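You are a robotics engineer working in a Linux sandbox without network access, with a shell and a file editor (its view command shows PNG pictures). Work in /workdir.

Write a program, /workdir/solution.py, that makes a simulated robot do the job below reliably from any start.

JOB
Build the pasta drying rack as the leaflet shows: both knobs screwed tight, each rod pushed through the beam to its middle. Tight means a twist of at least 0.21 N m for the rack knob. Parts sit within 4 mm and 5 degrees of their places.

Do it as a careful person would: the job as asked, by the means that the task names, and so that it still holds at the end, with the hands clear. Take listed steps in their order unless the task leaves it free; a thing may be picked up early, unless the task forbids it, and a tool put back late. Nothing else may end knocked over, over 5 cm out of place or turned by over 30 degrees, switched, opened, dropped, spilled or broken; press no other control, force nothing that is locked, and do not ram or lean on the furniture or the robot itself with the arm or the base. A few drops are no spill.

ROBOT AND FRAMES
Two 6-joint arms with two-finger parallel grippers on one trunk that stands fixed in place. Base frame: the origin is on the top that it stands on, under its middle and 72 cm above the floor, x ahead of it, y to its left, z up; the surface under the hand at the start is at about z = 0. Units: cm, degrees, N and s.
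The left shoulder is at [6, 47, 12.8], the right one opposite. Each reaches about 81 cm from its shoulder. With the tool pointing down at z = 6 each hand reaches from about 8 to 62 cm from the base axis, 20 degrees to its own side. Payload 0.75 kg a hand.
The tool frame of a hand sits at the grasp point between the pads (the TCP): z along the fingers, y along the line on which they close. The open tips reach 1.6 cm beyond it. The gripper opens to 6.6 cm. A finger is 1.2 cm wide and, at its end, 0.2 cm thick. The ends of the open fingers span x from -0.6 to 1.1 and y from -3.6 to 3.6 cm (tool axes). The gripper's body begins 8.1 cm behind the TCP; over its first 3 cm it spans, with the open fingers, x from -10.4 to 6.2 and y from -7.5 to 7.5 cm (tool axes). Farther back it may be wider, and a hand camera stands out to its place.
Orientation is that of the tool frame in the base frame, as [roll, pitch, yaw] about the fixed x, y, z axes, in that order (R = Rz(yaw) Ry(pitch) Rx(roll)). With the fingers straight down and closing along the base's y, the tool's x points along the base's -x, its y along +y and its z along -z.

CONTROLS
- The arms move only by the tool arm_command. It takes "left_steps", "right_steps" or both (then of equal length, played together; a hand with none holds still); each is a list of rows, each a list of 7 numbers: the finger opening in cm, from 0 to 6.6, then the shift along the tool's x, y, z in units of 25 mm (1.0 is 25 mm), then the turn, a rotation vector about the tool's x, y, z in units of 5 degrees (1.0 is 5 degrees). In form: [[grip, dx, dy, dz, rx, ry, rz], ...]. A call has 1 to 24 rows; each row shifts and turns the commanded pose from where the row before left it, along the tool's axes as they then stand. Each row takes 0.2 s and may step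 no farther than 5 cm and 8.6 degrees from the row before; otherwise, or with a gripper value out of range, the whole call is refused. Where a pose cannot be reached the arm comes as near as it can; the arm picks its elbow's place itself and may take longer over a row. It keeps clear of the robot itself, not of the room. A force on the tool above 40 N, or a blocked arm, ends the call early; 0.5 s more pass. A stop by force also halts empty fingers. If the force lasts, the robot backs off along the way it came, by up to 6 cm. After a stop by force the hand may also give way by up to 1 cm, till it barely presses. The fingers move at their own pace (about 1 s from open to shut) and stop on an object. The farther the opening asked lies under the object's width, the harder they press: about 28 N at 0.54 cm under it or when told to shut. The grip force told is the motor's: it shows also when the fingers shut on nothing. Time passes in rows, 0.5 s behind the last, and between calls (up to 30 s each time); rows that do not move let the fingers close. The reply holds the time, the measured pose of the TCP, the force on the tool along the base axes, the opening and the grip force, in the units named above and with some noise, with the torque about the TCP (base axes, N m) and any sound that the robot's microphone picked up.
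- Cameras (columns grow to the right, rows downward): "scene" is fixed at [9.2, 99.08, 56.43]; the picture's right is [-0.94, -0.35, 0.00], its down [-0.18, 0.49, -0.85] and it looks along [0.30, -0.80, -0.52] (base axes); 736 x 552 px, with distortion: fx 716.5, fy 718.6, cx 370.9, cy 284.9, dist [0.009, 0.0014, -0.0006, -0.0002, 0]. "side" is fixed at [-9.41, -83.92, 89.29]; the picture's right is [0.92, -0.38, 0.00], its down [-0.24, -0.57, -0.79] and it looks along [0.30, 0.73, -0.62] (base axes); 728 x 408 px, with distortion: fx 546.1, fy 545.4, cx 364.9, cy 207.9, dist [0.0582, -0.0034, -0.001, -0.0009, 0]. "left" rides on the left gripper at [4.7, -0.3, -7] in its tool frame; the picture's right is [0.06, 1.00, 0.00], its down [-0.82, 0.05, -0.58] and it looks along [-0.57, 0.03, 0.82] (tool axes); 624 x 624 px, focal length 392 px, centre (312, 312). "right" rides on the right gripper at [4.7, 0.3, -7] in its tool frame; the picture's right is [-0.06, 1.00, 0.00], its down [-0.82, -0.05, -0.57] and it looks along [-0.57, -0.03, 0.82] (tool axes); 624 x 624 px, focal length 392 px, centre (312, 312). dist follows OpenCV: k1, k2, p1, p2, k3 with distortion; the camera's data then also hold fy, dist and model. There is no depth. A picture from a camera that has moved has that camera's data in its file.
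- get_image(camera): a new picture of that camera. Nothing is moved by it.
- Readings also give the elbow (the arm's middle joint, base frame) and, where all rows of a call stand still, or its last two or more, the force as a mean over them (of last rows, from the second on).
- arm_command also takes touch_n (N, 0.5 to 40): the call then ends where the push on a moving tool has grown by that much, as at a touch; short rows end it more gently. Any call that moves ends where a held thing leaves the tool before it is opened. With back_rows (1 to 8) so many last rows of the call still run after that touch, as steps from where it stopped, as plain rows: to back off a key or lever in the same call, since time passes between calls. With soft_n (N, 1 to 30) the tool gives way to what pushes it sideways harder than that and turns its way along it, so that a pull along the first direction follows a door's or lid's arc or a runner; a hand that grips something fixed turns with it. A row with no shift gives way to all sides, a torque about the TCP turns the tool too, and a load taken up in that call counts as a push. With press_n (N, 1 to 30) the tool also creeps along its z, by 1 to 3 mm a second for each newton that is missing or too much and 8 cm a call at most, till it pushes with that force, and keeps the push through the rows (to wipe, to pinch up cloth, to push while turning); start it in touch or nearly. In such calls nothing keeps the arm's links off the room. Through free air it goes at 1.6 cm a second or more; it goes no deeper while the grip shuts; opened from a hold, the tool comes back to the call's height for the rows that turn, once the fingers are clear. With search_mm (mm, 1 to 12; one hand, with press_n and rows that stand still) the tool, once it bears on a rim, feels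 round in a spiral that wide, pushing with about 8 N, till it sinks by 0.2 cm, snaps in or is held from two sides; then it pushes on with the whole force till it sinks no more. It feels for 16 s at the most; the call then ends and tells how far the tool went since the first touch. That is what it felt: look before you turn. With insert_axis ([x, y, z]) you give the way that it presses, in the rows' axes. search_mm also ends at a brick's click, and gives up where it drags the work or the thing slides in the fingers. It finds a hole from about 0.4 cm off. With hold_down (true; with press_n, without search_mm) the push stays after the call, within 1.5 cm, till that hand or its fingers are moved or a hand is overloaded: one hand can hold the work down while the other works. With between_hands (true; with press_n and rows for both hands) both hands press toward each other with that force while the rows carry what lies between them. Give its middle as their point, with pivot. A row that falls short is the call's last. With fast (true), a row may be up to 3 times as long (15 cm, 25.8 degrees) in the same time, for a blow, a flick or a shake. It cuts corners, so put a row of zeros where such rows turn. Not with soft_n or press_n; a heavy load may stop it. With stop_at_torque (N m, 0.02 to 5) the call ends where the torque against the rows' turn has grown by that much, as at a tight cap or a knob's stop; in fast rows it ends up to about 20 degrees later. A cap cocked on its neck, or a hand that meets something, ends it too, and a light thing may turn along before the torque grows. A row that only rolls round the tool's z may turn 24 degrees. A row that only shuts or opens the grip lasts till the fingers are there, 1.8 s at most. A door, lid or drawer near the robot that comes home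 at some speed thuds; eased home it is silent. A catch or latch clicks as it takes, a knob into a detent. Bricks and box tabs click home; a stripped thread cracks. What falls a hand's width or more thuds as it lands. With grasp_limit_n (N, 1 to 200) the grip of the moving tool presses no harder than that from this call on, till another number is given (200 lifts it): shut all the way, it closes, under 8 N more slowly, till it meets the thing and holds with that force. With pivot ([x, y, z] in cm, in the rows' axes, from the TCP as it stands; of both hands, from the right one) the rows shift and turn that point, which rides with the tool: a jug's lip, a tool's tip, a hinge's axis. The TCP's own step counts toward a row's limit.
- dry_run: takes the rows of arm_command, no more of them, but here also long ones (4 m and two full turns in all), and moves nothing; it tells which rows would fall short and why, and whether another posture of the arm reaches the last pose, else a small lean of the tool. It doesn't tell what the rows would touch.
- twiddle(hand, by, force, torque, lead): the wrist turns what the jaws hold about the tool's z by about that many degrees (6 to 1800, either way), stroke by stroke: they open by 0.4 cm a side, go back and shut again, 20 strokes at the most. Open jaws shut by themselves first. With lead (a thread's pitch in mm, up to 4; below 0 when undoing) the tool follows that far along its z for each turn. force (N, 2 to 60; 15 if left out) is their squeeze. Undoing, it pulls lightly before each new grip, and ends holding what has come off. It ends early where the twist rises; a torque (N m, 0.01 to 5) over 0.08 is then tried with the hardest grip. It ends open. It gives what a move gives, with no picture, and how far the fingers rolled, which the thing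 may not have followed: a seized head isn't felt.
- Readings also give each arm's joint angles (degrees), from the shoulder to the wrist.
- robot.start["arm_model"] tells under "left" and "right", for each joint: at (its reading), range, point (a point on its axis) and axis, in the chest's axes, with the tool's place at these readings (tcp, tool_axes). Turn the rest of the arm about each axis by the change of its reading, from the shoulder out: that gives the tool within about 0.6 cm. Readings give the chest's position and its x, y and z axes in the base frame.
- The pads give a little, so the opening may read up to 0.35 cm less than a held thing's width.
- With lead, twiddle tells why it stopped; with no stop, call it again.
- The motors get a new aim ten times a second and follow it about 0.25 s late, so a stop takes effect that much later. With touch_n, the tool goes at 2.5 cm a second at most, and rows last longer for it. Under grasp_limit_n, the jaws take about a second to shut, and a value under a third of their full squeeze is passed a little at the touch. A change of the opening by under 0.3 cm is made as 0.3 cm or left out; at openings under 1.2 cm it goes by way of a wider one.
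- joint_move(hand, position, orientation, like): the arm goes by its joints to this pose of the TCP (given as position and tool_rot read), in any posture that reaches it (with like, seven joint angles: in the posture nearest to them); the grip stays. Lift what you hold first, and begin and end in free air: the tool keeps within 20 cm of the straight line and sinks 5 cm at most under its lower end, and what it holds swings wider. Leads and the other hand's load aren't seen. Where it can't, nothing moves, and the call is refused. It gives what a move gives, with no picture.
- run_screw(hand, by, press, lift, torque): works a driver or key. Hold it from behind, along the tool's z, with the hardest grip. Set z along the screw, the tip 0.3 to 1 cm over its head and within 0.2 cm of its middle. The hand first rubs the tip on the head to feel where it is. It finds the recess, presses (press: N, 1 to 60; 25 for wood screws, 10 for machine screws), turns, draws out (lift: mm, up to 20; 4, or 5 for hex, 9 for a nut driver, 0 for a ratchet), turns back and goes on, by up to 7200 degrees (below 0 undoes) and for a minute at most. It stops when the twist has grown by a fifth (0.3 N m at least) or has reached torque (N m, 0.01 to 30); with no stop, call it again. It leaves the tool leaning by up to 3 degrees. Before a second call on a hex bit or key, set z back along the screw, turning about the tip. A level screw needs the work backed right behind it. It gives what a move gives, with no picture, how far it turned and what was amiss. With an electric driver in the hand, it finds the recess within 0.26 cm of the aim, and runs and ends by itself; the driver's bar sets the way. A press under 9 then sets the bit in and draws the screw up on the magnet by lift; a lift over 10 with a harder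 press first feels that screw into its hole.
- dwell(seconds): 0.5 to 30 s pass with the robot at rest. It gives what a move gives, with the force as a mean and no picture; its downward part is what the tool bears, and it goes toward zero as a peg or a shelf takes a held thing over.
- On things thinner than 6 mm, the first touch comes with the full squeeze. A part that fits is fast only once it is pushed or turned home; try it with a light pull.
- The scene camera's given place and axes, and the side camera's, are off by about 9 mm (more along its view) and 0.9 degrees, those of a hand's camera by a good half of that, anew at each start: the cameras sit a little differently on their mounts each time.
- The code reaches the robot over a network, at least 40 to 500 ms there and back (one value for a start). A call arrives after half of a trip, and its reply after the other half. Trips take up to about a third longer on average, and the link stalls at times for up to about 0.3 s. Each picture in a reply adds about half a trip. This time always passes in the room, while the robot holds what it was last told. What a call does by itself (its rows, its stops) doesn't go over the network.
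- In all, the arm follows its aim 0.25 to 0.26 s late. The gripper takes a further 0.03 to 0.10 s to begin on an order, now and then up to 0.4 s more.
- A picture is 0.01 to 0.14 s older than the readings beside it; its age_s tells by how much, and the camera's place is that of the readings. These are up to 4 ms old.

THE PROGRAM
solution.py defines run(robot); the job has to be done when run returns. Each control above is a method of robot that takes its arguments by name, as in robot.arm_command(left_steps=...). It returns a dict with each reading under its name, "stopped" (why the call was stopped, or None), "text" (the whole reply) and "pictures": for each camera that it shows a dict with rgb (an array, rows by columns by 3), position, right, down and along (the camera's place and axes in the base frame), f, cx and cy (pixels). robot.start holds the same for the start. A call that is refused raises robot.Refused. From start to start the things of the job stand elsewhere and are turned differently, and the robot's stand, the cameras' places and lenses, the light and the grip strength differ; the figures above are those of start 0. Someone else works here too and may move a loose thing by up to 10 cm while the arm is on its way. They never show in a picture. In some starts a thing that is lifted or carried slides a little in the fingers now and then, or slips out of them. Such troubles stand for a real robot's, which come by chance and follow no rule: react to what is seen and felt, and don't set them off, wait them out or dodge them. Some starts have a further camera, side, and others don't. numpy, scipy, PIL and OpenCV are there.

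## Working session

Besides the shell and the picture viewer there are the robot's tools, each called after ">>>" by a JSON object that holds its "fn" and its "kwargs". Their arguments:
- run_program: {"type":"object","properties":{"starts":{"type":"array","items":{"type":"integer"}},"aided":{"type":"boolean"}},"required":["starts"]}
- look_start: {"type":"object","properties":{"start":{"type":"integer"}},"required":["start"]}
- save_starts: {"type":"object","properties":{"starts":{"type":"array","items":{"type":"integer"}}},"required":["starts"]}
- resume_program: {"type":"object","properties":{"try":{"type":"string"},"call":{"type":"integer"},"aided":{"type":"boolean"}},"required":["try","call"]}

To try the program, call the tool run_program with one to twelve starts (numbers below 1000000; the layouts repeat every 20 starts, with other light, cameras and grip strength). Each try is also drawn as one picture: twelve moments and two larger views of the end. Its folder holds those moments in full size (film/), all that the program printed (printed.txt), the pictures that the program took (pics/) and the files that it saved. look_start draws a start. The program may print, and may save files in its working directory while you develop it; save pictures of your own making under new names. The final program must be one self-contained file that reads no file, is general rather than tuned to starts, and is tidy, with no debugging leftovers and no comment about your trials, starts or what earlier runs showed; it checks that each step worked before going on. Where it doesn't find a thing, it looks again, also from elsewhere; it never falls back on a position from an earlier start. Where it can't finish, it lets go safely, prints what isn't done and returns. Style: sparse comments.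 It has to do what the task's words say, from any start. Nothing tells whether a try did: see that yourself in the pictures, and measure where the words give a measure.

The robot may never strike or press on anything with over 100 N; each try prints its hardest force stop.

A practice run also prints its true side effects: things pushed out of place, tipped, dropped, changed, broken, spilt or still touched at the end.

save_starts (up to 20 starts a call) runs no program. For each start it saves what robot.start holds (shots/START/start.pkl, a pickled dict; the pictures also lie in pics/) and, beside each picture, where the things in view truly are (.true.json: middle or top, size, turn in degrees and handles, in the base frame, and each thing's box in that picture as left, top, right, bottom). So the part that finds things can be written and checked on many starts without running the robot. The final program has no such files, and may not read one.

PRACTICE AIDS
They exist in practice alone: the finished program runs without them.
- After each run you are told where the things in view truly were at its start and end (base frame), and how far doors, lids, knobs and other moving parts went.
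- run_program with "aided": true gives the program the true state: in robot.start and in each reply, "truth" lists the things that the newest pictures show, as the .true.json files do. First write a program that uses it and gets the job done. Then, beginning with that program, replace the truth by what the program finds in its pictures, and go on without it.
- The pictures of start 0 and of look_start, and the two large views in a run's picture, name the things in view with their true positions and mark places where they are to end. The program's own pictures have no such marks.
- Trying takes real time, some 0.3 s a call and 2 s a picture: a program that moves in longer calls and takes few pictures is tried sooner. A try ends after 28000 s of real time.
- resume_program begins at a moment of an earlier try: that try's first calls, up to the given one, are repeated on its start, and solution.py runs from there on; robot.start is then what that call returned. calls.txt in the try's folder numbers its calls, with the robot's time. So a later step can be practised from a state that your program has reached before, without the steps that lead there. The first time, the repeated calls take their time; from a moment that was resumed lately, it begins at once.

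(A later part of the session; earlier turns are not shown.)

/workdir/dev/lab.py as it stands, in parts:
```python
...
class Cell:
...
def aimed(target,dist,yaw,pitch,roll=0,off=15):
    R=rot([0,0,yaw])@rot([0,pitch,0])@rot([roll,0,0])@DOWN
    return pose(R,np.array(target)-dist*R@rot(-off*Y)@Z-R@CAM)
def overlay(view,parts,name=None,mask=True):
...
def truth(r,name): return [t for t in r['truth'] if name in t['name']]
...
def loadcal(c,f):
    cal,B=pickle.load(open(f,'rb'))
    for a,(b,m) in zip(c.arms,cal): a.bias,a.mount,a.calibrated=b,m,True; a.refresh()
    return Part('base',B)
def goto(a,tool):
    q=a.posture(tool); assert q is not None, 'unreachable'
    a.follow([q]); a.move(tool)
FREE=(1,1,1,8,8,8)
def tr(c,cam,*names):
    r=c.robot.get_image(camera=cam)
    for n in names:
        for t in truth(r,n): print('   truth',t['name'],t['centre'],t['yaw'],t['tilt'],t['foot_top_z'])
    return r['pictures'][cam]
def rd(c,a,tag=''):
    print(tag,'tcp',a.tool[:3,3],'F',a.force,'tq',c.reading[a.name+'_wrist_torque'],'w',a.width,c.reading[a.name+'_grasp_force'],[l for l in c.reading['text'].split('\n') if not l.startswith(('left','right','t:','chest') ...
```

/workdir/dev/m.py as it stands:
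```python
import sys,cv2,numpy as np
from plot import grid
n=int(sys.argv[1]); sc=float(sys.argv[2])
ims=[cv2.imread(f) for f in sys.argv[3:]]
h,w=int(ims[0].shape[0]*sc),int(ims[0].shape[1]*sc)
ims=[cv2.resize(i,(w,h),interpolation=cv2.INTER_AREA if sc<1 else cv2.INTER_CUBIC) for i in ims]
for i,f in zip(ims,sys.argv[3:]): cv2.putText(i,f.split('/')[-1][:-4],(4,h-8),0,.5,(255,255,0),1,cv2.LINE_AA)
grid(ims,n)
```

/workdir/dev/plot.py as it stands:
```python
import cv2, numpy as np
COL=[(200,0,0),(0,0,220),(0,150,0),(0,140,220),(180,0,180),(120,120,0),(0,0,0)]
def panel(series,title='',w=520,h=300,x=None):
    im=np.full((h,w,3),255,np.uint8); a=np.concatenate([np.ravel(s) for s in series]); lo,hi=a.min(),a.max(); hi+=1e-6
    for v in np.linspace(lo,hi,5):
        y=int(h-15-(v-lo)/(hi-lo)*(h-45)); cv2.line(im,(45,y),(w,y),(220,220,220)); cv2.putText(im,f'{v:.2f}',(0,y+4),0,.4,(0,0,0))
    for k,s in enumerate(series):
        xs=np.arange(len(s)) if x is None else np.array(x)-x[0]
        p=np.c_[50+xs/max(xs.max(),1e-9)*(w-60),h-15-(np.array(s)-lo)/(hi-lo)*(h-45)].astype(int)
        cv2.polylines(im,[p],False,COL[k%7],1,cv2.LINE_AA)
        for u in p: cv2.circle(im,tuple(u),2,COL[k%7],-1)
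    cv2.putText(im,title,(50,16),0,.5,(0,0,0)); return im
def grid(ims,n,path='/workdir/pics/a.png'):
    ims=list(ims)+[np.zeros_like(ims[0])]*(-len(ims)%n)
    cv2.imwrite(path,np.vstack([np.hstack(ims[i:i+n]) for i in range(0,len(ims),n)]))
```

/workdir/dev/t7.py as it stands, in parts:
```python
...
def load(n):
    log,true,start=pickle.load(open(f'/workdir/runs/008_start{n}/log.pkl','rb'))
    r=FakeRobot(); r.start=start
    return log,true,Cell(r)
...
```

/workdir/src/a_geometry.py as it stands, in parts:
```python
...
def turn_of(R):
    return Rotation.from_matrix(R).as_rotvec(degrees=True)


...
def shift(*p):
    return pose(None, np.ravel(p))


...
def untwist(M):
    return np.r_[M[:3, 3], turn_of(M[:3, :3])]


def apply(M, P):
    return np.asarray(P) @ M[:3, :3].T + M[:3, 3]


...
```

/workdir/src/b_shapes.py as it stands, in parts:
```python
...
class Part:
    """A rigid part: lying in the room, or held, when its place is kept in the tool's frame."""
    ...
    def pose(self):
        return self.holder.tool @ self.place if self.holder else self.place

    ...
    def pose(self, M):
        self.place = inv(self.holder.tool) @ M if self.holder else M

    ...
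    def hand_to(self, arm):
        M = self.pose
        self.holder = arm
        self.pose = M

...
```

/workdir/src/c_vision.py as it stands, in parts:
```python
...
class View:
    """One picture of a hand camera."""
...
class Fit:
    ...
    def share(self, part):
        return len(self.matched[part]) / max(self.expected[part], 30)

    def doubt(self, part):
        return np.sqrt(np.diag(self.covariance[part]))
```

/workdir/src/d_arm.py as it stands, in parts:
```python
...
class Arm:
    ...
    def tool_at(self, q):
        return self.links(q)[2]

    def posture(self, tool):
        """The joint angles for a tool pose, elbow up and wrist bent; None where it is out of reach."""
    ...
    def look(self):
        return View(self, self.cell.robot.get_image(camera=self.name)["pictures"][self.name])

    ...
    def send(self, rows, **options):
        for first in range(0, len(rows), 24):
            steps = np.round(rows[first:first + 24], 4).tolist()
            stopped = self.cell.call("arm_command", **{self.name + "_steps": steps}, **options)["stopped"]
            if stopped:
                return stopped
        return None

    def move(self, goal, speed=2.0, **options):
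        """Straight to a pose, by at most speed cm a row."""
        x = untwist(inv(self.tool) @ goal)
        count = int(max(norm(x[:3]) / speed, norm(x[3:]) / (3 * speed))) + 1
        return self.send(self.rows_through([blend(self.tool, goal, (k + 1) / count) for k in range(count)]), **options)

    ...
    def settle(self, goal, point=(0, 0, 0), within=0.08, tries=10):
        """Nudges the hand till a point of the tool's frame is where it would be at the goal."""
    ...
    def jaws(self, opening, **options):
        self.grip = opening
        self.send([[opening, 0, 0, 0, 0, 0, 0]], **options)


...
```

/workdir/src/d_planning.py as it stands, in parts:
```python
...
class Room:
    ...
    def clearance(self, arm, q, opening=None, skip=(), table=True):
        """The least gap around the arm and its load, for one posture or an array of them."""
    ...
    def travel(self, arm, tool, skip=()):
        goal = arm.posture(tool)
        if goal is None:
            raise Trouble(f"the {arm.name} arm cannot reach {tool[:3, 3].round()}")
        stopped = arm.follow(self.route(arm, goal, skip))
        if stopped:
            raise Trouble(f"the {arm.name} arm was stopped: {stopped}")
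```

View /workdir/start0/pics/000_scene.png

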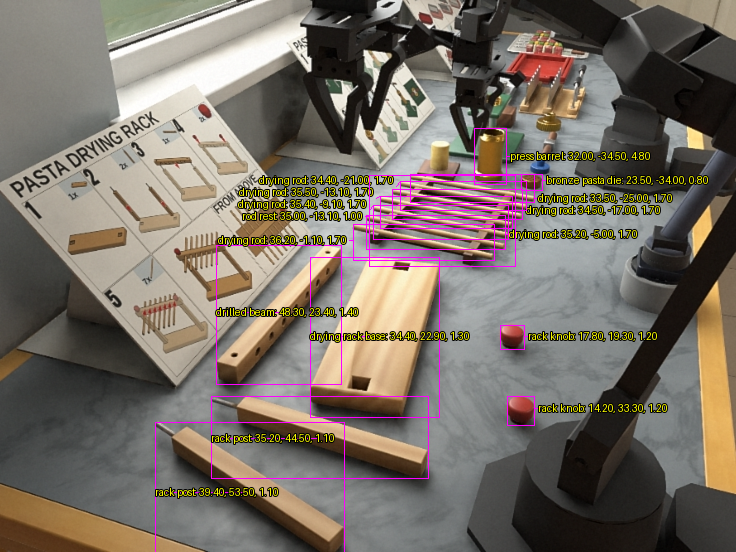

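```bash
cd /workdir; cat runs/007_start0/solution.py; head -3 runs/007_start0/calls.txt; cat runs/006_start0/solution.py; cat runs/006_start0/calls.txt | tr '\n' ';'
```

```text
import sys; sys.path.insert(0,'/workdir/dev')
from lab import *
def run(robot):
    c=Cell(robot); base=loadcal(c,'/workdir/runs/006_start0/cal.pkl'); L,R=c.arms
    goto(R,pose(rot([0,0,70])@rot([0,-50,0])@DOWN,[26,-14,20]))
    for n,(p,yaw,side) in enumerate([([35.2,44.5],-3,-1),([39.4,53.5],-18,1)]):
        post=Part('post',pose(rot(Z*yaw)@rot(Y*90),[p[0]+.6,p[1],1.1])@shift(0,0,-1.95))
        L.jaws(5); goto(L,aimed(post.pose[:3,3],26,yaw,0)); v=L.look()
        f=Fit([v],{post:(.02,1,1,5,.1,.1)},[base],reaches=(20,12,8,5,3,3)); print('post',f.share(post),f.doubt(post),post.pose[:3,3])
        G=post.pose@shift(0,0,3)@pose(rot(-90*Y)@rot(15*Y)@DOWN); G[2,3]=2.0
        goto(L,shift(0,0,6)@G); L.move(G,1.0); print(L.settle(G)); rd(c,L,'at grasp')
        L.jaws(0); rd(c,L,'shut'); post.hand_to(L); print('in hand',untwist(post.place))
        v=L.look(); f=Fit([v],{post:FREE},[base],FIXED); print('fit',f.share(post),f.doubt(post),untwist(post.place)); overlay(v,[post,base],f'a{n}.png')
        L.move(shift(0,0,14)@L.tool)
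        v=L.look(); f=Fit([v],{post:FREE},[],FIXED); print('fit',f.share(post),f.doubt(post),untwist(post.place))
        seat=base.pose@pose(rot(-90*Z),[0,side*14,1.3+11])
        goto(L,shift(0,0,3)@seat@inv(post.place))
        v=L.look(); f=Fit([v],{post:FREE},[],FIXED); print('fit',f.share(post),f.doubt(post),untwist(post.place)); overlay(v,[post,base],f'b{n}.png')
        foot=apply(post.place,-11*Z)
        def rel(tag): 
            E=inv(seat)@post.pose; print(tag,'foot',apply(E,-11*Z)+11*Z,turn_of(E[:3,:3]),'F',L.force)
        G=shift(0,0,.5)@seat@inv(post.place); L.move(G,.5); L.settle(G,foot); rel('above')
        v=View(R,tr(c,'right','post','base')); overlay(v,[post,base],f'c{n}.png')
        for k in range(9):
            d=apply(seat,-11*Z)-apply(post.pose,-11*Z); d*=0.5 if k<3 else 0; d[2]=-.4
            L.move(shift(d)@L.tool,.2); rel(k); 
            t=[l for l in c.reading['text'].split('\n') if not l.startswith(('left','right','t:','chest'))]
            if t: print(t)
            if L.force[2]>22: break
        v=L.look(); f=Fit([v],{post:FREE},[],FIXED); print('fit',f.share(post),f.doubt(post),untwist(post.place)); rel('seen')
        tr(c,'right','post','base')
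        L.jaws(5); post.hand_to(None); L.move(L.tool@shift(0,0,-5))
        v=View(R,tr(c,'right','post','base')); f=Fit([v],{post:FREE},[base]); rel('released');  overlay(v,[post,base],f'd{n}.png')
        L.move(shift(0,0,10)@L.tool)
1 4.5 s arm_command
2 5.4 s arm_command
3 6.5 s arm_command
import sys; sys.path.insert(0,'/workdir/dev')
from lab import *
def run(robot):
    c=Cell(robot); t=truth(robot.start,'rack base')[0]
    base=Part('base',pose(rot(Z*((t['yaw']+180)%180-90)),t['centre']))
    c.right.follow([c.right.posture(pose(DOWN,[28,-20,22]))])
    S=calib(c,base)
    pickle.dump(([(a.bias,a.mount) for a in c.arms],base.pose),open('cal.pkl','wb'))
    L,R=c.arms
    R.follow([R.posture(pose(rot([0,0,90])@rot([0,-50,0])@DOWN,[32,-5,25]))])
    L.follow([L.posture(pose(DOWN,[32,28,14]))])
    for k,(yaw,w) in enumerate([(0,6.6),(-90,6.6),(-90,1.0)]):
        L.jaws(w); L.follow([L.posture(pose(rot(Z*yaw)@DOWN,[32,28,14]))])
        v=R.look(); im=overlay(v,[base])
        for x in range(-14,9,2):
            for z in range(-20,3,2):
                u=v.project(apply(L.tool,[x,0,z] if yaw==0 else [0,x,z])); cv2.circle(im,tuple(int(a) for a in u),1+(x%10==0 and z%10==0)*2,(0,255,255),-1)
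        cv2.imwrite(f'g{k}.png',im); overlay(L.look(),[base],f'h{k}.png')
1 3.3 s arm_command;2 5.6 s arm_command;3 6.5 s arm_command;4 6.7 s get_image;5 9.5 s arm_command;6 10.6 s arm_command;7 10.8 s get_image;8 15.4 s arm_command;9 16.4 s arm_command;10 16.6 s get_image;11 20.3 s arm_command;12 21.2 s arm_command;13 21.4 s get_image;14 25.9 s arm_command;15 26.9 s arm_command;16 27.1 s get_image;17 30.4 s arm_command;18 31.3 s arm_command;19 31.5 s get_image;20 34.9 s arm_command;21 38.4 s arm_command;22 39.5 s arm_command;23 39.7 s get_image;24 43.5 s arm_command;25 44.4 s arm_command;26 44.6 s get_image;27 48.7 s arm_command;28 49.6 s arm_command;29 49.8 s get_image;30 52.6 s arm_command;31 53.5 s arm_command;32 53.6 s get_image;33 59.0 s arm_command;34 59.9 s arm_command;35 60.1 s get_image;36 64.8 s arm_command;37 67.3 s arm_command;38 68.2 s arm_command;39 69.3 s arm_command;40 69.5 s get_image;41 69.8 s get_image;42 70.9 s arm_command;43 75.2 s arm_command;44 75.4 s get_image;45 75.7 s get_image;46 77.5 s arm_command;47 78.6 s arm_command;48 78.8 s get_image;49 79.1 s get_image;
```

```bash
cd /workdir; cat > solution.py <<'EOF'
import sys; sys.path.insert(0,'/workdir/dev')
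from lab import *
def run(robot):
    c=Cell(robot); base=loadcal(c,'/workdir/runs/006_start0/cal.pkl'); L,R=c.arms
    goto(R,pose(rot([0,0,70])@rot([0,-50,0])@DOWN,[26,-14,20]))
    L.jaws(0)
    for side,d in ((1,[-6,0,0]),(-1,[-9,3,0])):
        s=apply(base.pose,[0,14*side,1.3]); G=pose(base.pose[:3,:3]@DOWN,s+[0.3,0,0.3])
        goto(L,shift(0,0,5)@G); L.settle(shift(0,0,3)@G); L.move(G,.5); rd(c,L,'in')
        for k in range(3):
            L.move(shift(np.array(d)/3)@L.tool,.5); rd(c,L,'drag'); tr(c,'right','base')
        L.move(shift(0,0,8)@L.tool)
        t=truth(robot.get_image(camera='right'),'base')[0]
        base.pose=pose(rot(Z*((t['yaw']+180)%180-90)),np.array(t['centre'])+[.7,-.15,0])
EOF
```

```text
(no output)
```

>>> {"fn": "run_program", "kwargs": {"starts": [0], "aided": true}}

```text
start 0: the program ran to its end; ended at 48 s after 39 calls; force stops 0; side effects: none; picture: runs/009_start0/film.png
truly, at the start (base frame, cm): drying rack base middle [34.4, 22.9, 1.3], turned -83.0 degrees; drilled beam middle [48.3, 23.4, 1.4], turned -91.0 degrees; rack post middle [39.4, 53.5, 1.1], turned -108.0 degrees; rack post middle [35.2, 44.5, 1.1], turned -93.0 degrees; drying rod middle [36.2, -1.1, 1.7], turned -94.0 degrees; drying rod middle [35.2, -5.0, 1.7], turned -94.0 degrees; drying rod middle [35.4, -9.1, 1.7], turned -94.0 degrees; drying rod middle [35.5, -13.1, 1.7], turned -94.0 degrees; drying rod middle [34.5, -17.0, 1.7], turned -94.0 degrees; drying rod middle [34.4, -21.0, 1.7], turned -94.0 degrees; drying rod middle [33.5, -25.0, 1.7], turned -94.0 degrees; rack knob middle [17.8, 19.3, 1.2], turned 52.0 degrees; rack knob middle [14.2, 33.3, 1.2], turned 30.0 degrees; rod rest middle [35.0, -13.1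, 1.0], turned -94.0 degrees; press barrel middle [32.0, -34.5, 4.8], turned -90.0 degrees; bronze pasta die middle [23.5, -34.0, 0.8], turned 0.0 degrees
truly, at the end (base frame, cm): drying rack base middle [24.7, 26.0, 1.3], turned -81.0 degrees; drilled beam middle [48.3, 23.4, 1.4], turned -91.0 degrees; rack post middle [39.4, 53.5, 1.1], turned -108.0 degrees; rack post middle [35.2, 44.5, 1.1], turned -93.0 degrees; drying rod middle [36.2, -1.1, 1.7], turned -94.0 degrees; drying rod middle [35.2, -5.0, 1.7], turned -94.0 degrees; drying rod middle [35.4, -9.1, 1.7], turned -94.0 degrees; drying rod middle [35.5, -13.1, 1.7], turned -94.0 degrees; drying rod middle [34.5, -17.0, 1.7], turned -94.0 degrees; drying rod middle [34.4, -21.0, 1.7], turned -94.0 degrees; drying rod middle [33.5, -25.0, 1.7], turned -94.0 degrees; rack knob middle [17.8, 19.3, 1.2], turned 52.0 degrees; rack knob middle [14.2, 33.3, 1.2], turned 30.0 degrees; rod rest middle [35.0, -13.1, 1.0], turned -94.0 degrees; press barrel middle [32.0, -34.5, 4.8], turned -90.0 degrees; bronze pasta die middle [23.5, -34.0, 0.8], turned 0.0 degrees
in tcp [33.75 36.69  2.94] F [-0.1  0.   1.8] tq [0.06, 0.1, -0.01] w 0.0 21.3 []
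drag tcp [31.99 36.94  2.7 ] F [ 5.5 -1.2  0.5] tq [0.06, 0.13, -0.04] w 0.0 21.6 []
   truth drying rack base [33.7, 22.9, 1.3] -80.0 0 [0.0, 2.6]
drag tcp [29.97 36.84  2.71] F [ 6.3 -0.4  1.1] tq [0.02, -0.02, 0.01] w 0.0 21.8 []
   truth drying rack base [32.5, 22.9, 1.3] -76.0 0 [0.0, 2.6]
drag tcp [28.14 36.84  2.78] F [ 7.1 -2.4  4. ] tq [-0.03, 0.03, 0.01] w 0.0 22.0 []
   truth drying rack base [31.4, 23.1, 1.3] -73.0 0 [0.0, 2.6]
in tcp [36.26  9.51  3.77] F [0.4 0.1 2.4] tq [0.06, 0.06, 0.0] w 0.0 21.6 []
drag tcp [33.94 10.78  2.94] F [ 5.8 -4.9  3.2] tq [0.13, -0.06, -0.32] w 0.0 21.6 []
   truth drying rack base [29.7, 23.9, 1.3] -74.0 0 [0.0, 2.6]
drag tcp [30.78 11.72  3.03] F [ 5.1 -5.1  1.2] tq [0.19, -0.13, -0.19] w 0.0 22.1 []
   truth drying rack base [27.1, 24.9, 1.3] -77.0 0 [0.0, 2.6]
drag tcp [27.85 12.61  3.08] F [ 5.5 -4.6  1.3] tq [0.12, 0.0, -0.13] w 0.0 22.3 []
   truth drying rack base [24.9, 25.9, 1.3] -80.0 0 [0.0, 2.6]
```

```bash
cd /workdir; cat runs/004_start0/solution.py; cat runs/005_start0/solution.py; cat dev/t4.py dev/t6.py; ls runs/004_start0 runs/005_start0
```

```text
import sys; sys.path.insert(0,'/workdir/dev')
from kit import *
def run(robot):
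    L=Arm(robot,'left'); K=Kin(robot.start,'left'); log=[]
    def rec(tag):
        qm=K.ik(L.now(),np.array(L.r['left_joint angles'])[K.J]); qc=K.ik(L.cmd,qm)
        log.append((tag,L.r['t'],qc,qm,L.cmd.copy(),L.now(),L.r['left_force']))
    X=T(rv([0,-30,0])@DOWN,[22,22,24])
    L.go(X,still=2); rec('go')
    for i in range(4): L.go(X); rec('zero')
    for i in range(2): L.r=robot.dwell(seconds=2); rec('dwell')
    q=K.ik(X,np.array(L.r['left_joint angles'])[K.J])
    for j in range(6):
        st=[0.1,0.1,0.15,0.25,0.25,0.25][j]
        for d in [1]*12+[-1]*16:
            q[j]+=d*st; L.go(K.fk(q)); rec(j)
    pickle.dump(log,open('log.pkl','wb'))
import sys; sys.path.insert(0,'/workdir/dev')
from kit import *
def run(robot):
    L=Arm(robot,'left'); K=Kin(robot.start,'left'); log=[]
    R=rv([0,-30,0])@DOWN; tipl=R.T@np.array([15,0,0])
    def tip(): N=L.now(); return N[:3,:3]@tipl+N[:3,3]
    def nudge(d,n=1,still=0,w=(0,0,0)):
        L.cmd=L.now(); B=L.cmd.copy(); B[:3,3]+=d; B[:3,:3]=rv(w)@B[:3,:3]; L.go(B,n=n,still=still)
    for p in ([19,18,24],[19,36,24]):
        X=T(R,p); goal=np.array(p)+[15,0,0]
        L.cmd=L.now(); L.go(X,still=1); L.cmd=L.now(); L.go(X)
        e=[]
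        for i in range(14): e.append(tip()-goal); nudge(0.7*(goal-tip()))
        log.append(('settle',np.array(e))); e=[]
        for i in range(10): e.append(tip()-goal); L.r=robot.dwell(seconds=0.5)
        log.append(('dwell',np.array(e))); e=[]
        for i in range(16):
            e.append(tip()-goal); d=0.6*(goal-tip()); d[0]=0.2; goal[0]+=0.2; nudge(d)
        log.append(('adv 2mm',np.array(e))); e=[]
        for i in range(8):
            e.append(tip()-goal); d=0.8*(goal-tip()); d[0]=1; goal[0]+=1; nudge(d,n=4)
        log.append(('adv 10mm',np.array(e)))
    pickle.dump(log,open('log.pkl','wb'))
from kit import *; from plot import *
np.set_printoptions(suppress=True,linewidth=160,precision=2)
log=pickle.load(open('runs/004_start0/log.pkl','rb'))
L=log[7:]
ims=[panel([[l[3][j]-l[2][j] for l in L]],f'joint {j+1} meas-cmd',w=800,h=200) for j in range(6)]
ims+=[panel([[(l[5]-l[4])[k,3] for l in L] for k in range(3)],'xyz err',w=800,h=200),panel([[l[6][k] for l in L] for k in range(3)],'force',w=800,h=200)]
grid(ims,2)
from vis import *
np.set_printoptions(suppress=True,linewidth=160,precision=2)
st=pickle.load(open('shots/0/start.pkl','rb'))
mount=inv(pose(st,'left'))@campose(st['pictures']['left'])@dT(np.array([0.37,0.42,-0.73,0.21,0.95,-1.37]))
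print(mount)
def tri(obs,s):
    A=np.zeros((3,3));b=np.zeros(3)
    for w,u,v in obs:
        d=unit(mount[:3,:3]@np.array([(u-311.5)/392,(v-311.5)/392,1])); o=mount[:3,3]-[0,s*w/2,0]
        M=np.eye(3)-np.outer(d,d);A+=M;b+=M@o
    return np.linalg.solve(A,b)
print('L A',tri([(6.6,163,220),(3,235,226),(2.2,250.5,227),(1,274,228),(0,293,229)],-1))
print('L B',tri([(6.6,167,256),(3,237,260),(2.2,251,260),(1,272,262)],-1))
print('R A',tri([(6.6,424,238),(3,355,233),(2.2,339,232),(1,315,230),(0,296,229)],1))
print('R B',tri([(6.6,415,271),(3,348,266),(2.2,334,265),(1,312,262)],1))
print('L C',tri([(3,128,608),(2.2,157,608),(1,198,606)],-1))
print('R C',tri([(6.6,522,612),(3,410,610),(2.2,384,610),(1,342,610)],1))
ims=[cv2.imread('shots/0/pics/000_left.png')]+[cv2.imread(f'runs/002_start0/pics/{n}_left.png') for n in ['002','004','006','009']]
for im,w in zip(ims,[6.6,3,2.2,1,0]):
    g=cv2.GaussianBlur(im,(0,0),.7).astype(float).mean(2)
    out=[]
    for row in (300,340,400,460,520):
        d=np.diff(np.log(g[row]+10)); mid=int(293-(row-229)*.062)
        out.append((row,[int(i) for i in range(1,622) if abs(d[i])>0.08 and abs(d[i])>=abs(d[i-1]) and abs(d[i])>abs(d[i+1])]))
    print(w,[(r,a[0],a[-1]) for r,a in out if a])
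runs/004_start0:
calls.txt
film
film.png
log.pkl
pics
printed.txt
solution.py

runs/005_start0:
calls.txt
film
film.png
log.pkl
pics
printed.txt
solution.py
```

```bash
cd /workdir; python3 dev/t4.py; python3 - <<'EOF'
import pickle,numpy as np
np.set_printoptions(suppress=True,linewidth=160,precision=2)
log=pickle.load(open('runs/004_start0/log.pkl','rb'))
for l in log[:9]: print(l[0],l[1],l[3]-l[2],(l[5]-l[4])[:3,3])
EOF
```

```text
go 2.3 [ 0.65 -0.07  0.03 -0.64  0.2   0.73] [-0.11 -0.05  0.12]
zero 3.2 [ 0.65 -0.07  0.07 -0.65  0.17  0.75] [-0.11 -0.05  0.1 ]
zero 4.1 [ 0.59 -0.04  0.05 -0.55  0.2   0.6 ] [-0.11 -0.04  0.08]
zero 5.0 [ 0.63 -0.05  0.06 -0.55  0.22  0.64] [-0.13 -0.04  0.08]
zero 5.9 [ 0.63 -0.05  0.07 -0.56  0.2   0.65] [-0.13 -0.04  0.07]
dwell 8.6 [ 0.64  0.    0.11 -0.58  0.24  0.71] [-0.13 -0.03  0.03]
dwell 11.2 [ 0.6   0.04  0.19 -0.58  0.06  0.65] [-0.11 -0.06 -0.03]
0 12.2 [ 0.52  0.09  0.17 -0.6   0.15  0.67] [-0.07 -0.02 -0.04]
0 13.0 [ 0.46  0.07  0.2  -0.6   0.1   0.8 ] [-0.04 -0.   -0.05]
```

View /workdir/pics/a.png

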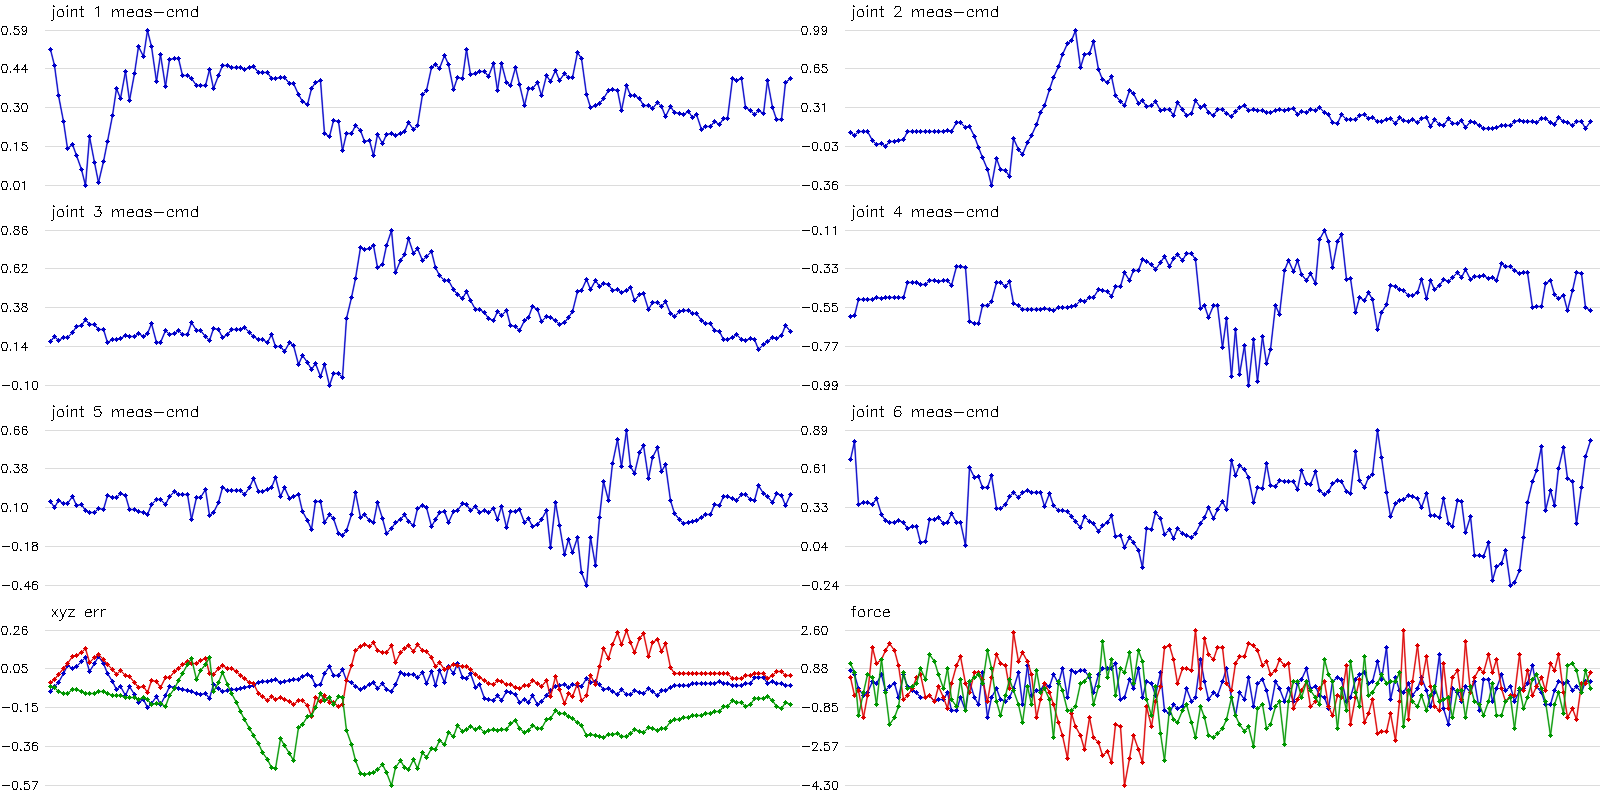

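```bash
cd /workdir; cat > solution.py <<'EOF'
import sys; sys.path.insert(0,'/workdir/dev')
from lab import *
def run(robot):
    c=Cell(robot); L,R=c.arms
    goto(R,pose(DOWN,[26,-24,20])); L.jaws(0)
    G=pose(rot(Z*-90)@rot(-50*Y)@rot(Z*180)@DOWN,[34,9,10]); goto(L,G); print(L.joints)
    log={}
    def rows(Ms):
        out=[];last=np.eye(4)
        for M in Ms: x=untwist(inv(last)@M); out.append([0,*x[:3]/2.5,*x[3:]/5]); last=M
        L.send(out)
    def rel(d): return shift(L.tool[:3,:3].T@d)
    roll=pose(rot(Z*1.5))
    def jd(a):
        return inv(L.tool)@L.tool_at(L.joints+a*np.array([.6,1,-1,1,1,1]))
    V={'plain':lambda d:rows([rel(d)]),'roll':lambda d:rows([rel(d)@roll,rel(d)]),
       'still':lambda d:rows([rel(d)]*4),
       'dither':lambda d:rows([rel(d)@jd(a) for a in (.8,-.7,.55,-.4,.25,0)]),
       'back':lambda d:rows([rel(d+Z*h) for h in (1,2,1.5,1,.5,0)])}
    for k,f in V.items():
        e=[]
        for i in range(16):
            f(X*0.03*(1 if i>3 else 0)); e.append(L.tool[:3,3])
        log[k+' ramp']=np.array(e)-e[0]
        e=[]
        for t in ([.3,.2,-.2],[-.2,-.3,.1]):
            goal=L.tool[:3,3]+t
            for i in range(8): f(0.8*(goal-L.tool[:3,3])); e.append(L.tool[:3,3]-goal)
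        log[k+' servo']=np.array(e)
    pickle.dump(log,open('log.pkl','wb'))
EOF
cat > dev/p.py <<'EOF'
import sys,pickle,numpy as np
from plot import *
log=pickle.load(open(sys.argv[1],'rb')); n=int(sys.argv[2])
grid([panel(list(np.array(v).T),k,w=1400//n,h=190) for k,v in log.items()],n)
EOF
```

```text
(no output)
```

>>> {"fn": "run_program", "kwargs": {"starts": [0]}}

```text
start 0: the program ran to its end; ended at 246 s after 165 calls; force stops 0; side effects: none; picture: runs/010_start0/film.png
truly, at the start (base frame, cm): drying rack base middle [34.4, 22.9, 1.3], turned -83.0 degrees; drilled beam middle [48.3, 23.4, 1.4], turned -91.0 degrees; rack post middle [39.4, 53.5, 1.1], turned -108.0 degrees; rack post middle [35.2, 44.5, 1.1], turned -93.0 degrees; drying rod middle [36.2, -1.1, 1.7], turned -94.0 degrees; drying rod middle [35.2, -5.0, 1.7], turned -94.0 degrees; drying rod middle [35.4, -9.1, 1.7], turned -94.0 degrees; drying rod middle [35.5, -13.1, 1.7], turned -94.0 degrees; drying rod middle [34.5, -17.0, 1.7], turned -94.0 degrees; drying rod middle [34.4, -21.0, 1.7], turned -94.0 degrees; drying rod middle [33.5, -25.0, 1.7], turned -94.0 degrees; rack knob middle [17.8, 19.3, 1.2], turned 52.0 degrees; rack knob middle [14.2, 33.3, 1.2], turned 30.0 degrees; rod rest middle [35.0, -13.1, 1.0], turned -94.0 degrees; press barrel middle [32.0, -34.5, 4.8], turned -90.0 degrees; bronze pasta die middle [23.5, -34.0, 0.8], turned 0.0 degrees
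truly, at the end (base frame, cm): drying rack base middle [34.4, 22.9, 1.3], turned -83.0 degrees; drilled beam middle [48.3, 23.4, 1.4], turned -91.0 degrees; rack post middle [39.4, 53.5, 1.1], turned -108.0 degrees; rack post middle [35.2, 44.5, 1.1], turned -93.0 degrees; drying rod middle [36.2, -1.1, 1.7], turned -94.0 degrees; drying rod middle [35.2, -5.0, 1.7], turned -94.0 degrees; drying rod middle [35.4, -9.1, 1.7], turned -94.0 degrees; drying rod middle [35.5, -13.1, 1.7], turned -94.0 degrees; drying rod middle [34.5, -17.0, 1.7], turned -94.0 degrees; drying rod middle [34.4, -21.0, 1.7], turned -94.0 degrees; drying rod middle [33.5, -25.0, 1.7], turned -94.0 degrees; rack knob middle [17.8, 19.3, 1.2], turned 52.0 degrees; rack knob middle [14.2, 33.3, 1.2], turned 30.0 degrees; press barrel middle [32.0, -34.5, 4.8], turned -90.0 degrees; bronze pasta die middle [23.5, -34.0, 0.8], turned 0.0 degrees; rod rest middle [35.0, -13.1, 1.0], turned -94.0 degrees
[-39.   12.1 114.9 -69.3  39.3 -77.6]
```

```bash
cd /workdir; python3 dev/p.py runs/010_start0/log.pkl 2
```

```text
(no output)
```

View /workdir/pics/a.png

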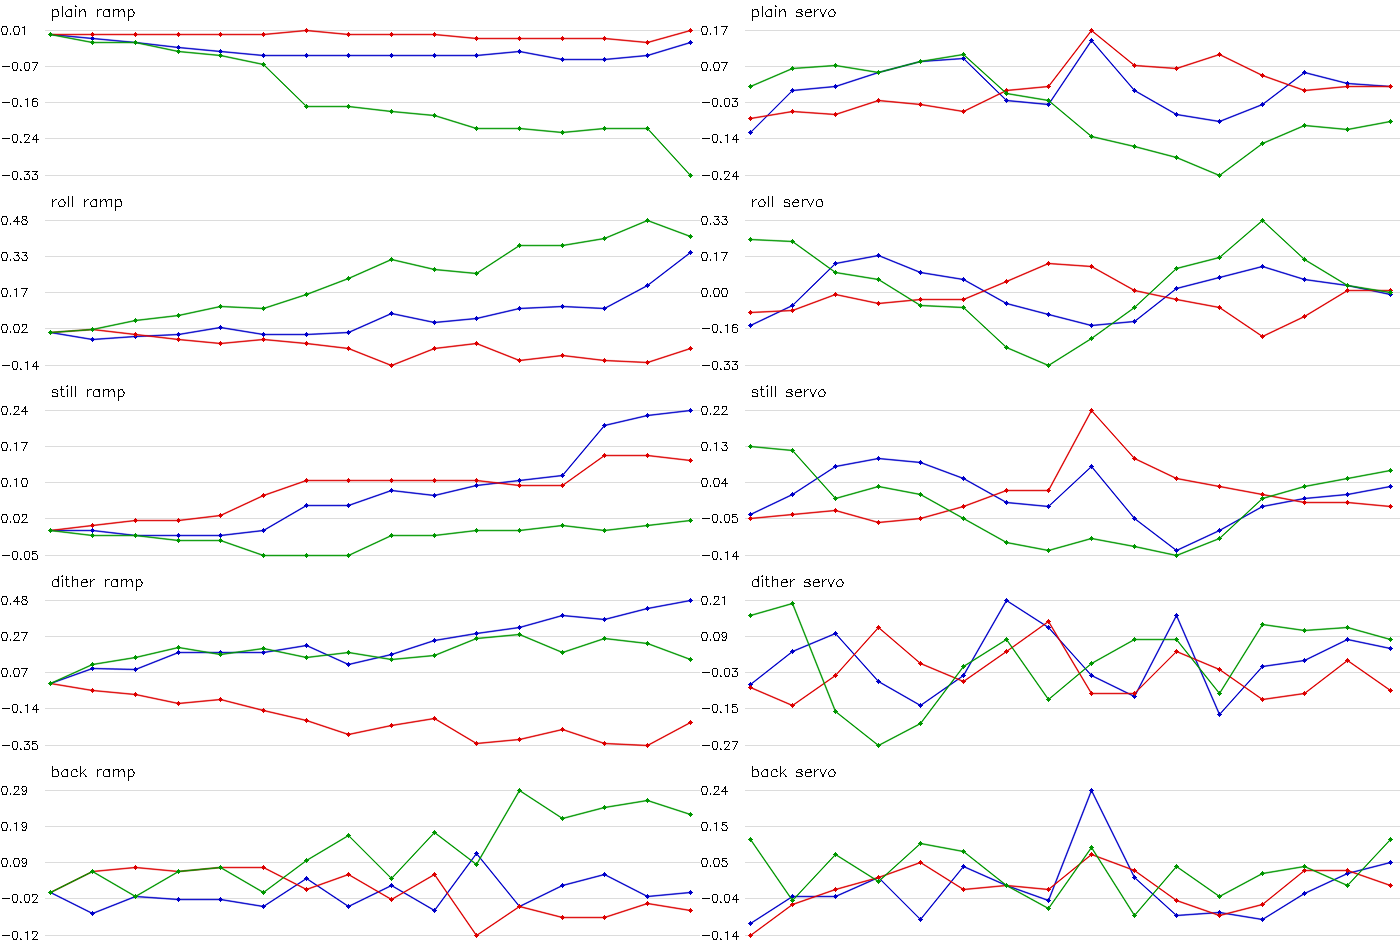

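```bash
cd /workdir; cat >> dev/lab.py <<'EOF'
def extra(c): return [l for l in c.reading['text'].split('\n') if not l.startswith(('left_','right_','t:','chest'))]
def truepost(t):
    return pose(rot(Z*((t['yaw']+180)%180-90))@rot(Y*90),t['centre'])@shift(0,0,-1.95)
EOF
cat > solution.py <<'EOF'
import sys; sys.path.insert(0,'/workdir/dev')
from lab import *
def run(robot):
    c=Cell(robot); base=loadcal(c,'/workdir/runs/006_start0/cal.pkl'); L,R=c.arms; room=c.room
    room.parts=[base]
    room.travel(R,aimed([36,9,3],20,60,-25))
    post=Part('post',pose(rot(Z*-18)@rot(Y*90),[40,53.5,1.1])@shift(0,0,-1.95)); room.parts.append(post)
    L.jaws(5); room.travel(L,aimed(post.pose[:3,3],26,-18,0)); v=L.look()
    f=Fit([v],{post:(.02,1,1,5,.1,.1)},[base],reaches=(20,12,8,5,3,3)); print('post',f.share(post),post.pose[:3,3])
    G=post.pose@shift(0,0,-4)@pose(rot(-90*Y)@rot(40*Y)@rot(180*Z)@DOWN); G[2,3]=2.1
    print(L.posture(G),room.clearance(L,L.posture(G)))
    room.travel(L,shift(0,0,5)@G); L.move(G,1.0); print(L.settle(G,within=.15)); rd(c,L,'at grasp')
    L.jaws(0); rd(c,L,'shut'); post.hand_to(L); print('in hand',untwist(post.place))
    def refit(tag,others=()):
        v=L.look(); f=Fit([v],{post:FREE},others,FIXED); print('fit %.2f'%f.share(post),f.doubt(post),untwist(post.place)); overlay(v,[post,base],tag+'.png')
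    refit('a'); L.move(shift(0,0,8)@L.tool); refit('b')
    seat=base.pose@pose(rot(90*Z),[0,-14,1.3+11])
    print(L.posture(seat@inv(post.place)))
    room.travel(L,shift(-9,0,3)@seat@inv(post.place)); refit('c')
    def rel(tag):
        E=inv(seat)@post.pose; print(tag,'foot',apply(E,-11*Z)+11*Z,turn_of(E[:3,:3]),'F',L.force,extra(c))
    for k,off in enumerate([(0,0),(.15,0),(0,.15),(-.2,-.2),(.3,.1)]):
        foot=apply(post.place,-11*Z)
        G=seat@shift(*off,.5)@inv(post.place); L.move(shift(0,0,2)@G); L.move(G,.5); L.settle(G,foot); rel('above')
        overlay(L.look(),[post,base],f'd{k}.png')
        L.send([[0]*7]*2,press_n=10,search_mm=4,insert_axis=(post.place[:3,:3]@-Z).tolist()); rel('searched')
        v=View(R,tr(c,'right','post','base')); overlay(v,[post,base],f'e{k}.png')
        L.move(shift(0,0,5)@L.tool,1); L.move(shift(-9,0,3)@seat@inv(post.place)); refit(f'f{k}')
EOF
```

```text
(no output)
```

>>> {"fn": "run_program", "kwargs": {"starts": [0], "aided": true}}

```text
start 0: the program crashed; ended at 23 s after 12 calls; force stops 0; side effects: dr post0 is still touched; picture: runs/011_start0/film.png
truly, at the start (base frame, cm): drying rack base middle [34.4, 22.9, 1.3], turned -83.0 degrees; drilled beam middle [48.3, 23.4, 1.4], turned -91.0 degrees; rack post middle [39.4, 53.5, 1.1], turned -108.0 degrees; rack post middle [35.2, 44.5, 1.1], turned -93.0 degrees; drying rod middle [36.2, -1.1, 1.7], turned -94.0 degrees; drying rod middle [35.2, -5.0, 1.7], turned -94.0 degrees; drying rod middle [35.4, -9.1, 1.7], turned -94.0 degrees; drying rod middle [35.5, -13.1, 1.7], turned -94.0 degrees; drying rod middle [34.5, -17.0, 1.7], turned -94.0 degrees; drying rod middle [34.4, -21.0, 1.7], turned -94.0 degrees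; drying rod middle [33.5, -25.0, 1.7], turned -94.0 degrees; rack knob middle [17.8, 19.3, 1.2], turned 52.0 degrees; rack knob middle [14.2, 33.3, 1.2], turned 30.0 degrees; rod rest middle [35.0, -13.1, 1.0], turned -94.0 degrees; press barrel middle [32.0, -34.5, 4.8], turned -90.0 degrees; bronze pasta die middle [23.5, -34.0, 0.8], turned 0.0 degrees
truly, at the end (base frame, cm): drying rack base middle [34.4, 22.9, 1.3], turned -83.0 degrees; drilled beam middle [48.3, 23.4, 1.4], turned -91.0 degrees; rack post middle [39.1, 53.4, 7.9], turned -107.0 degrees; rack post middle [35.2, 44.5, 1.1], turned -93.0 degrees; drying rod middle [36.2, -1.1, 1.7], turned -94.0 degrees; drying rod middle [35.2, -5.0, 1.7], turned -94.0 degrees; drying rod middle [35.4, -9.1, 1.7], turned -94.0 degrees; drying rod middle [35.5, -13.1, 1.7], turned -94.0 degrees; drying rod middle [34.5, -17.0, 1.7], turned -94.0 degrees; drying rod middle [34.4, -21.0, 1.7], turned -94.0 degrees; drying rod middle [33.5, -25.0, 1.7], turned -94.0 degrees; rack knob middle [17.8, 19.3, 1.2], turned 52.0 degrees; rack knob middle [14.2, 33.3, 1.2], turned 30.0 degrees; rod rest middle [35.0, -13.1, 1.0], turned -94.0 degrees; drying rack leaflet middle [65.9, 21.9, 11.8], turned -89.0 degrees; press barrel middle [32.0, -34.5, 4.8], turned -90.0 degrees
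post 0.9523809523809523 [38.4  53.92  1.1 ]
[   5.86   25.9   105.35   15.15   86.36 -162.2 ] 0.4301442713244146
True
at grasp tcp [34.69 55.18  2.09] F [1.2 0.6 2. ] tq [0.04, 0.11, -0.04] w 5.0 0.0 []
shut tcp [34.66 55.14  2.09] F [ 1.8 -0.1  2.9] tq [-0.03, 0.11, 0.1] w 2.13 28.0 []
in hand [   3.65    0.01   -1.77 -163.     -0.12  -76.03]
fit 0.81 [0.02 0.04 0.35 0.06 0.17 3.93] [  3.71  -0.02  -1.71 162.77   1.24  75.53]
fit 0.46 [0.03 0.08 0.97 0.28 0.91 7.15] [  3.63  -0.04  -1.72 162.8    1.34  75.51]
None
Traceback (most recent call last):
  File "solution.py", line 19, in run
    room.travel(L,shift(-9,0,3)@seat@inv(post.place)); refit('c')
    ~~~~~~~~~~~^^^^^^^^^^^^^^^^^^^^^^^^^^^^^^^^^^^^^^
  File "<string>", line 600, in travel
lab.Trouble: the left arm cannot reach [28.  8. 13.]
```

```bash
cd /workdir; sed -i 's/seat=base.pose@pose(rot(90\*Z)/seat=base.pose@pose(rot(-90*Z)/' solution.py; python3 dev/m.py 2 1 runs/011_start0/{a,b}.png
```

```text
(no output)
```

View /workdir/pics/a.png

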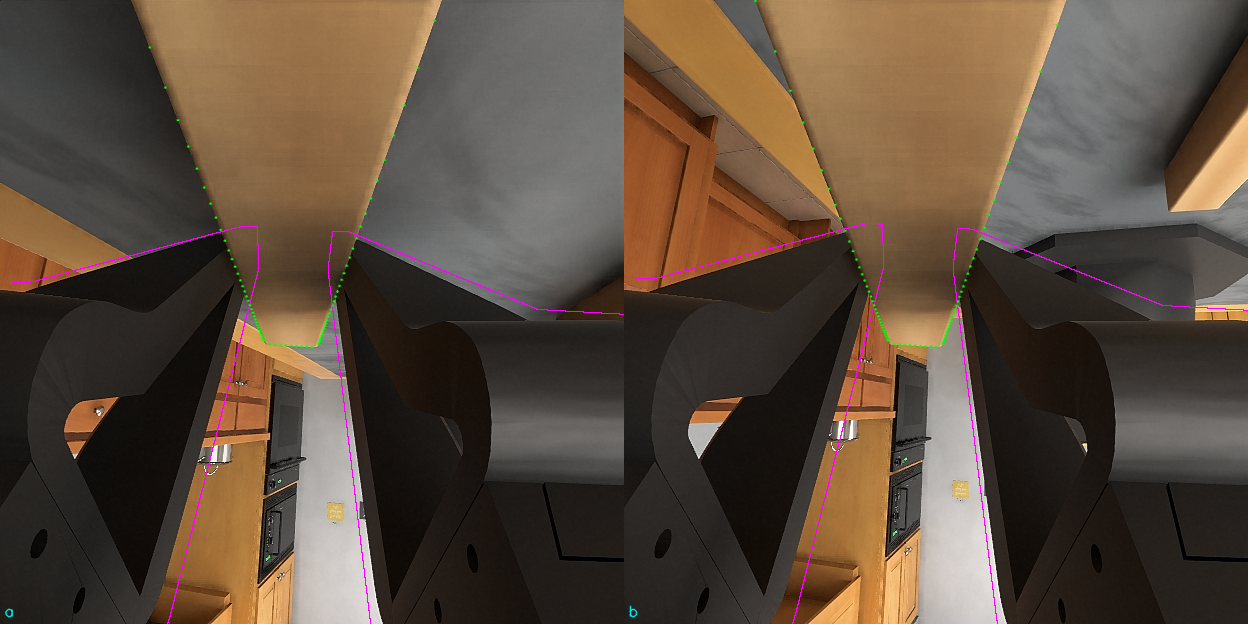

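>>> {"fn": "run_program", "kwargs": {"starts": [0], "aided": true}}

```text
start 0: the program ran to its end; ended at 204 s after 100 calls; force stops 0; side effects: none; picture: runs/012_start0/film.png
truly, at the start (base frame, cm): drying rack base middle [34.4, 22.9, 1.3], turned -83.0 degrees; drilled beam middle [48.3, 23.4, 1.4], turned -91.0 degrees; rack post middle [39.4, 53.5, 1.1], turned -108.0 degrees; rack post middle [35.2, 44.5, 1.1], turned -93.0 degrees; drying rod middle [36.2, -1.1, 1.7], turned -94.0 degrees; drying rod middle [35.2, -5.0, 1.7], turned -94.0 degrees; drying rod middle [35.4, -9.1, 1.7], turned -94.0 degrees; drying rod middle [35.5, -13.1, 1.7], turned -94.0 degrees; drying rod middle [34.5, -17.0, 1.7], turned -94.0 degrees; drying rod middle [34.4, -21.0, 1.7], turned -94.0 degrees; drying rod middle [33.5, -25.0, 1.7], turned -94.0 degrees; rack knob middle [17.8, 19.3, 1.2], turned 52.0 degrees; rack knob middle [14.2, 33.3, 1.2], turned 30.0 degrees; rod rest middle [35.0, -13.1, 1.0], turned -94.0 degrees; press barrel middle [32.0, -34.5, 4.8], turned -90.0 degrees; bronze pasta die middle [23.5, -34.0, 0.8], turned 0.0 degrees
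truly, at the end (base frame, cm): drying rack base middle [34.4, 22.9, 1.3], turned -82.0 degrees; drilled beam middle [48.4, 23.4, 1.4], turned -91.0 degrees; rack post middle [42.5, 12.5, 3.8], turned 150.0 degrees; rack post middle [35.2, 44.5, 1.1], turned -93.0 degrees; drying rod middle [36.2, -1.1, 1.7], turned -94.0 degrees; drying rod middle [35.2, -5.0, 1.7], turned -94.0 degrees; drying rod middle [35.4, -9.1, 1.7], turned -94.0 degrees; drying rod middle [35.5, -13.1, 1.7], turned -94.0 degrees; drying rod middle [34.5, -17.0, 1.7], turned -94.0 degrees; drying rod middle [34.4, -21.0, 1.7], turned -94.0 degrees; drying rod middle [33.5, -25.0, 1.7], turned -94.0 degrees; rack knob middle [17.8, 19.3, 1.2], turned 52.0 degrees; rack knob middle [14.2, 33.3, 1.2], turned 30.0 degrees; rod rest middle [35.0, -13.1, 1.0], turned -94.0 degrees; drying rack leaflet middle [65.9, 21.9, 11.8], turned -89.0 degrees; press barrel middle [32.0, -34.5, 4.8], turned -90.0 degrees
oot [ 0.07 -0.02  0.38] [-0.39  0.2   0.16] F [ 0.1  0.4 -2. ] ["left joints allow a turn about the tool's z of: [260.0, -80.0]"]
searched foot [0.59 0.39 0.03] [ 0.62 -1.71  0.76] F [ 0.1 -0.3  9.9] ["left joints allow a turn about the tool's z of: [260.0, -80.0]", 'the left tool went since the first touch: [0.04, 0.05, -0.23]']
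   truth rack post [36.6, 8.7, 15.5] -171.0 1 [2.6, 28.5]
   truth rack post [35.2, 44.5, 1.1] -93.0 90 [0.0, 2.2]
   truth drying rack base [34.4, 22.9, 1.3] -82.0 0 [0.0, 2.6]
fit 1.00 [0.01 0.01 0.44 0.06 0.05 1.62] [  2.63  -0.17  -2.04 168.36  -0.13  60.36]
above foot [0.02 0.17 0.45] [-0.09  0.15 -0.14] F [-1.   0.8 -2.8] ["left joints allow a turn about the tool's z of: [280.0, -70.0]"]
searched foot [0.81 0.44 0.01] [ 0.55 -1.87 -0.73] F [-1.6  1.7 10.7] ["left joints allow a turn about the tool's z of: [270.0, -70.0]", 'the left tool went since the first touch: [-0.07, -0.08, -0.19]']
   truth rack post [36.6, 8.5, 15.6] -173.0 0 [2.6, 28.5]
   truth rack post [35.2, 44.5, 1.1] -93.0 90 [0.0, 2.2]
   truth drying rack base [34.4, 22.9, 1.3] -82.0 0 [0.0, 2.6]
fit 0.68 [0.17 0.82 1.   4.39 0.9  3.09] [  2.38  -0.19  -2.25 169.46   9.47  55.02]
above foot [-0.23 -0.16  0.34] [ 0.17  0.18 -0.26] F [ 0.9  3.2 -0.4] ["left joints allow a turn about the tool's z of: [290.0, -50.0]"]
searched foot [0.16 0.15 0.31] [ 1.1  -1.1  -1.17] F [-2.1  3.5  6. ] ["left joints allow a turn about the tool's z of: [290.0, -60.0]", 'the left tool went since the first touch: [0.01, 0.01, -0.04]']
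   truth rack post [36.3, 8.6, 15.6] -168.0 1 [2.6, 28.5]
   truth rack post [35.2, 44.5, 1.1] -93.0 90 [0.0, 2.2]
   truth drying rack base [34.4, 22.9, 1.3] -82.0 0 [0.0, 2.6]
fit 0.69 [0.02 0.14 1.   0.55 0.13 1.67] [  2.51  -0.37  -2.15 168.09  15.13  52.07]
above foot [0.43 0.02 0.48] [ 0.02 -0.2  -0.28] F [ 0.9 -0.7 -1.3] ["left joints allow a turn about the tool's z of: [300.0, -40.0]"]
searched foot [ 0.73  0.08 -0.05] [ 1.16 -2.03  0.83] F [ 6.3 -6.1  8.3] ["left joints allow a turn about the tool's z of: [300.0, -40.0]", 'the left tool went since the first touch: [-0.25, 0.27, -0.37]']
   truth rack post [36.4, 7.0, 15.6] -159.0 2 [2.6, 28.6]
   truth rack post [35.2, 44.5, 1.1] -93.0 90 [0.0, 2.2]
   truth drying rack base [34.4, 22.9, 1.3] -82.0 0 [0.0, 2.6]
STOPPED stopped in row 4 (left hand): the held thing left the tool; the commanded pose is now the measured one
fit 0.00 [1. 1. 1. 8. 8. 8.] [  2.51  -0.37  -2.15 168.09  15.13  52.07]
```

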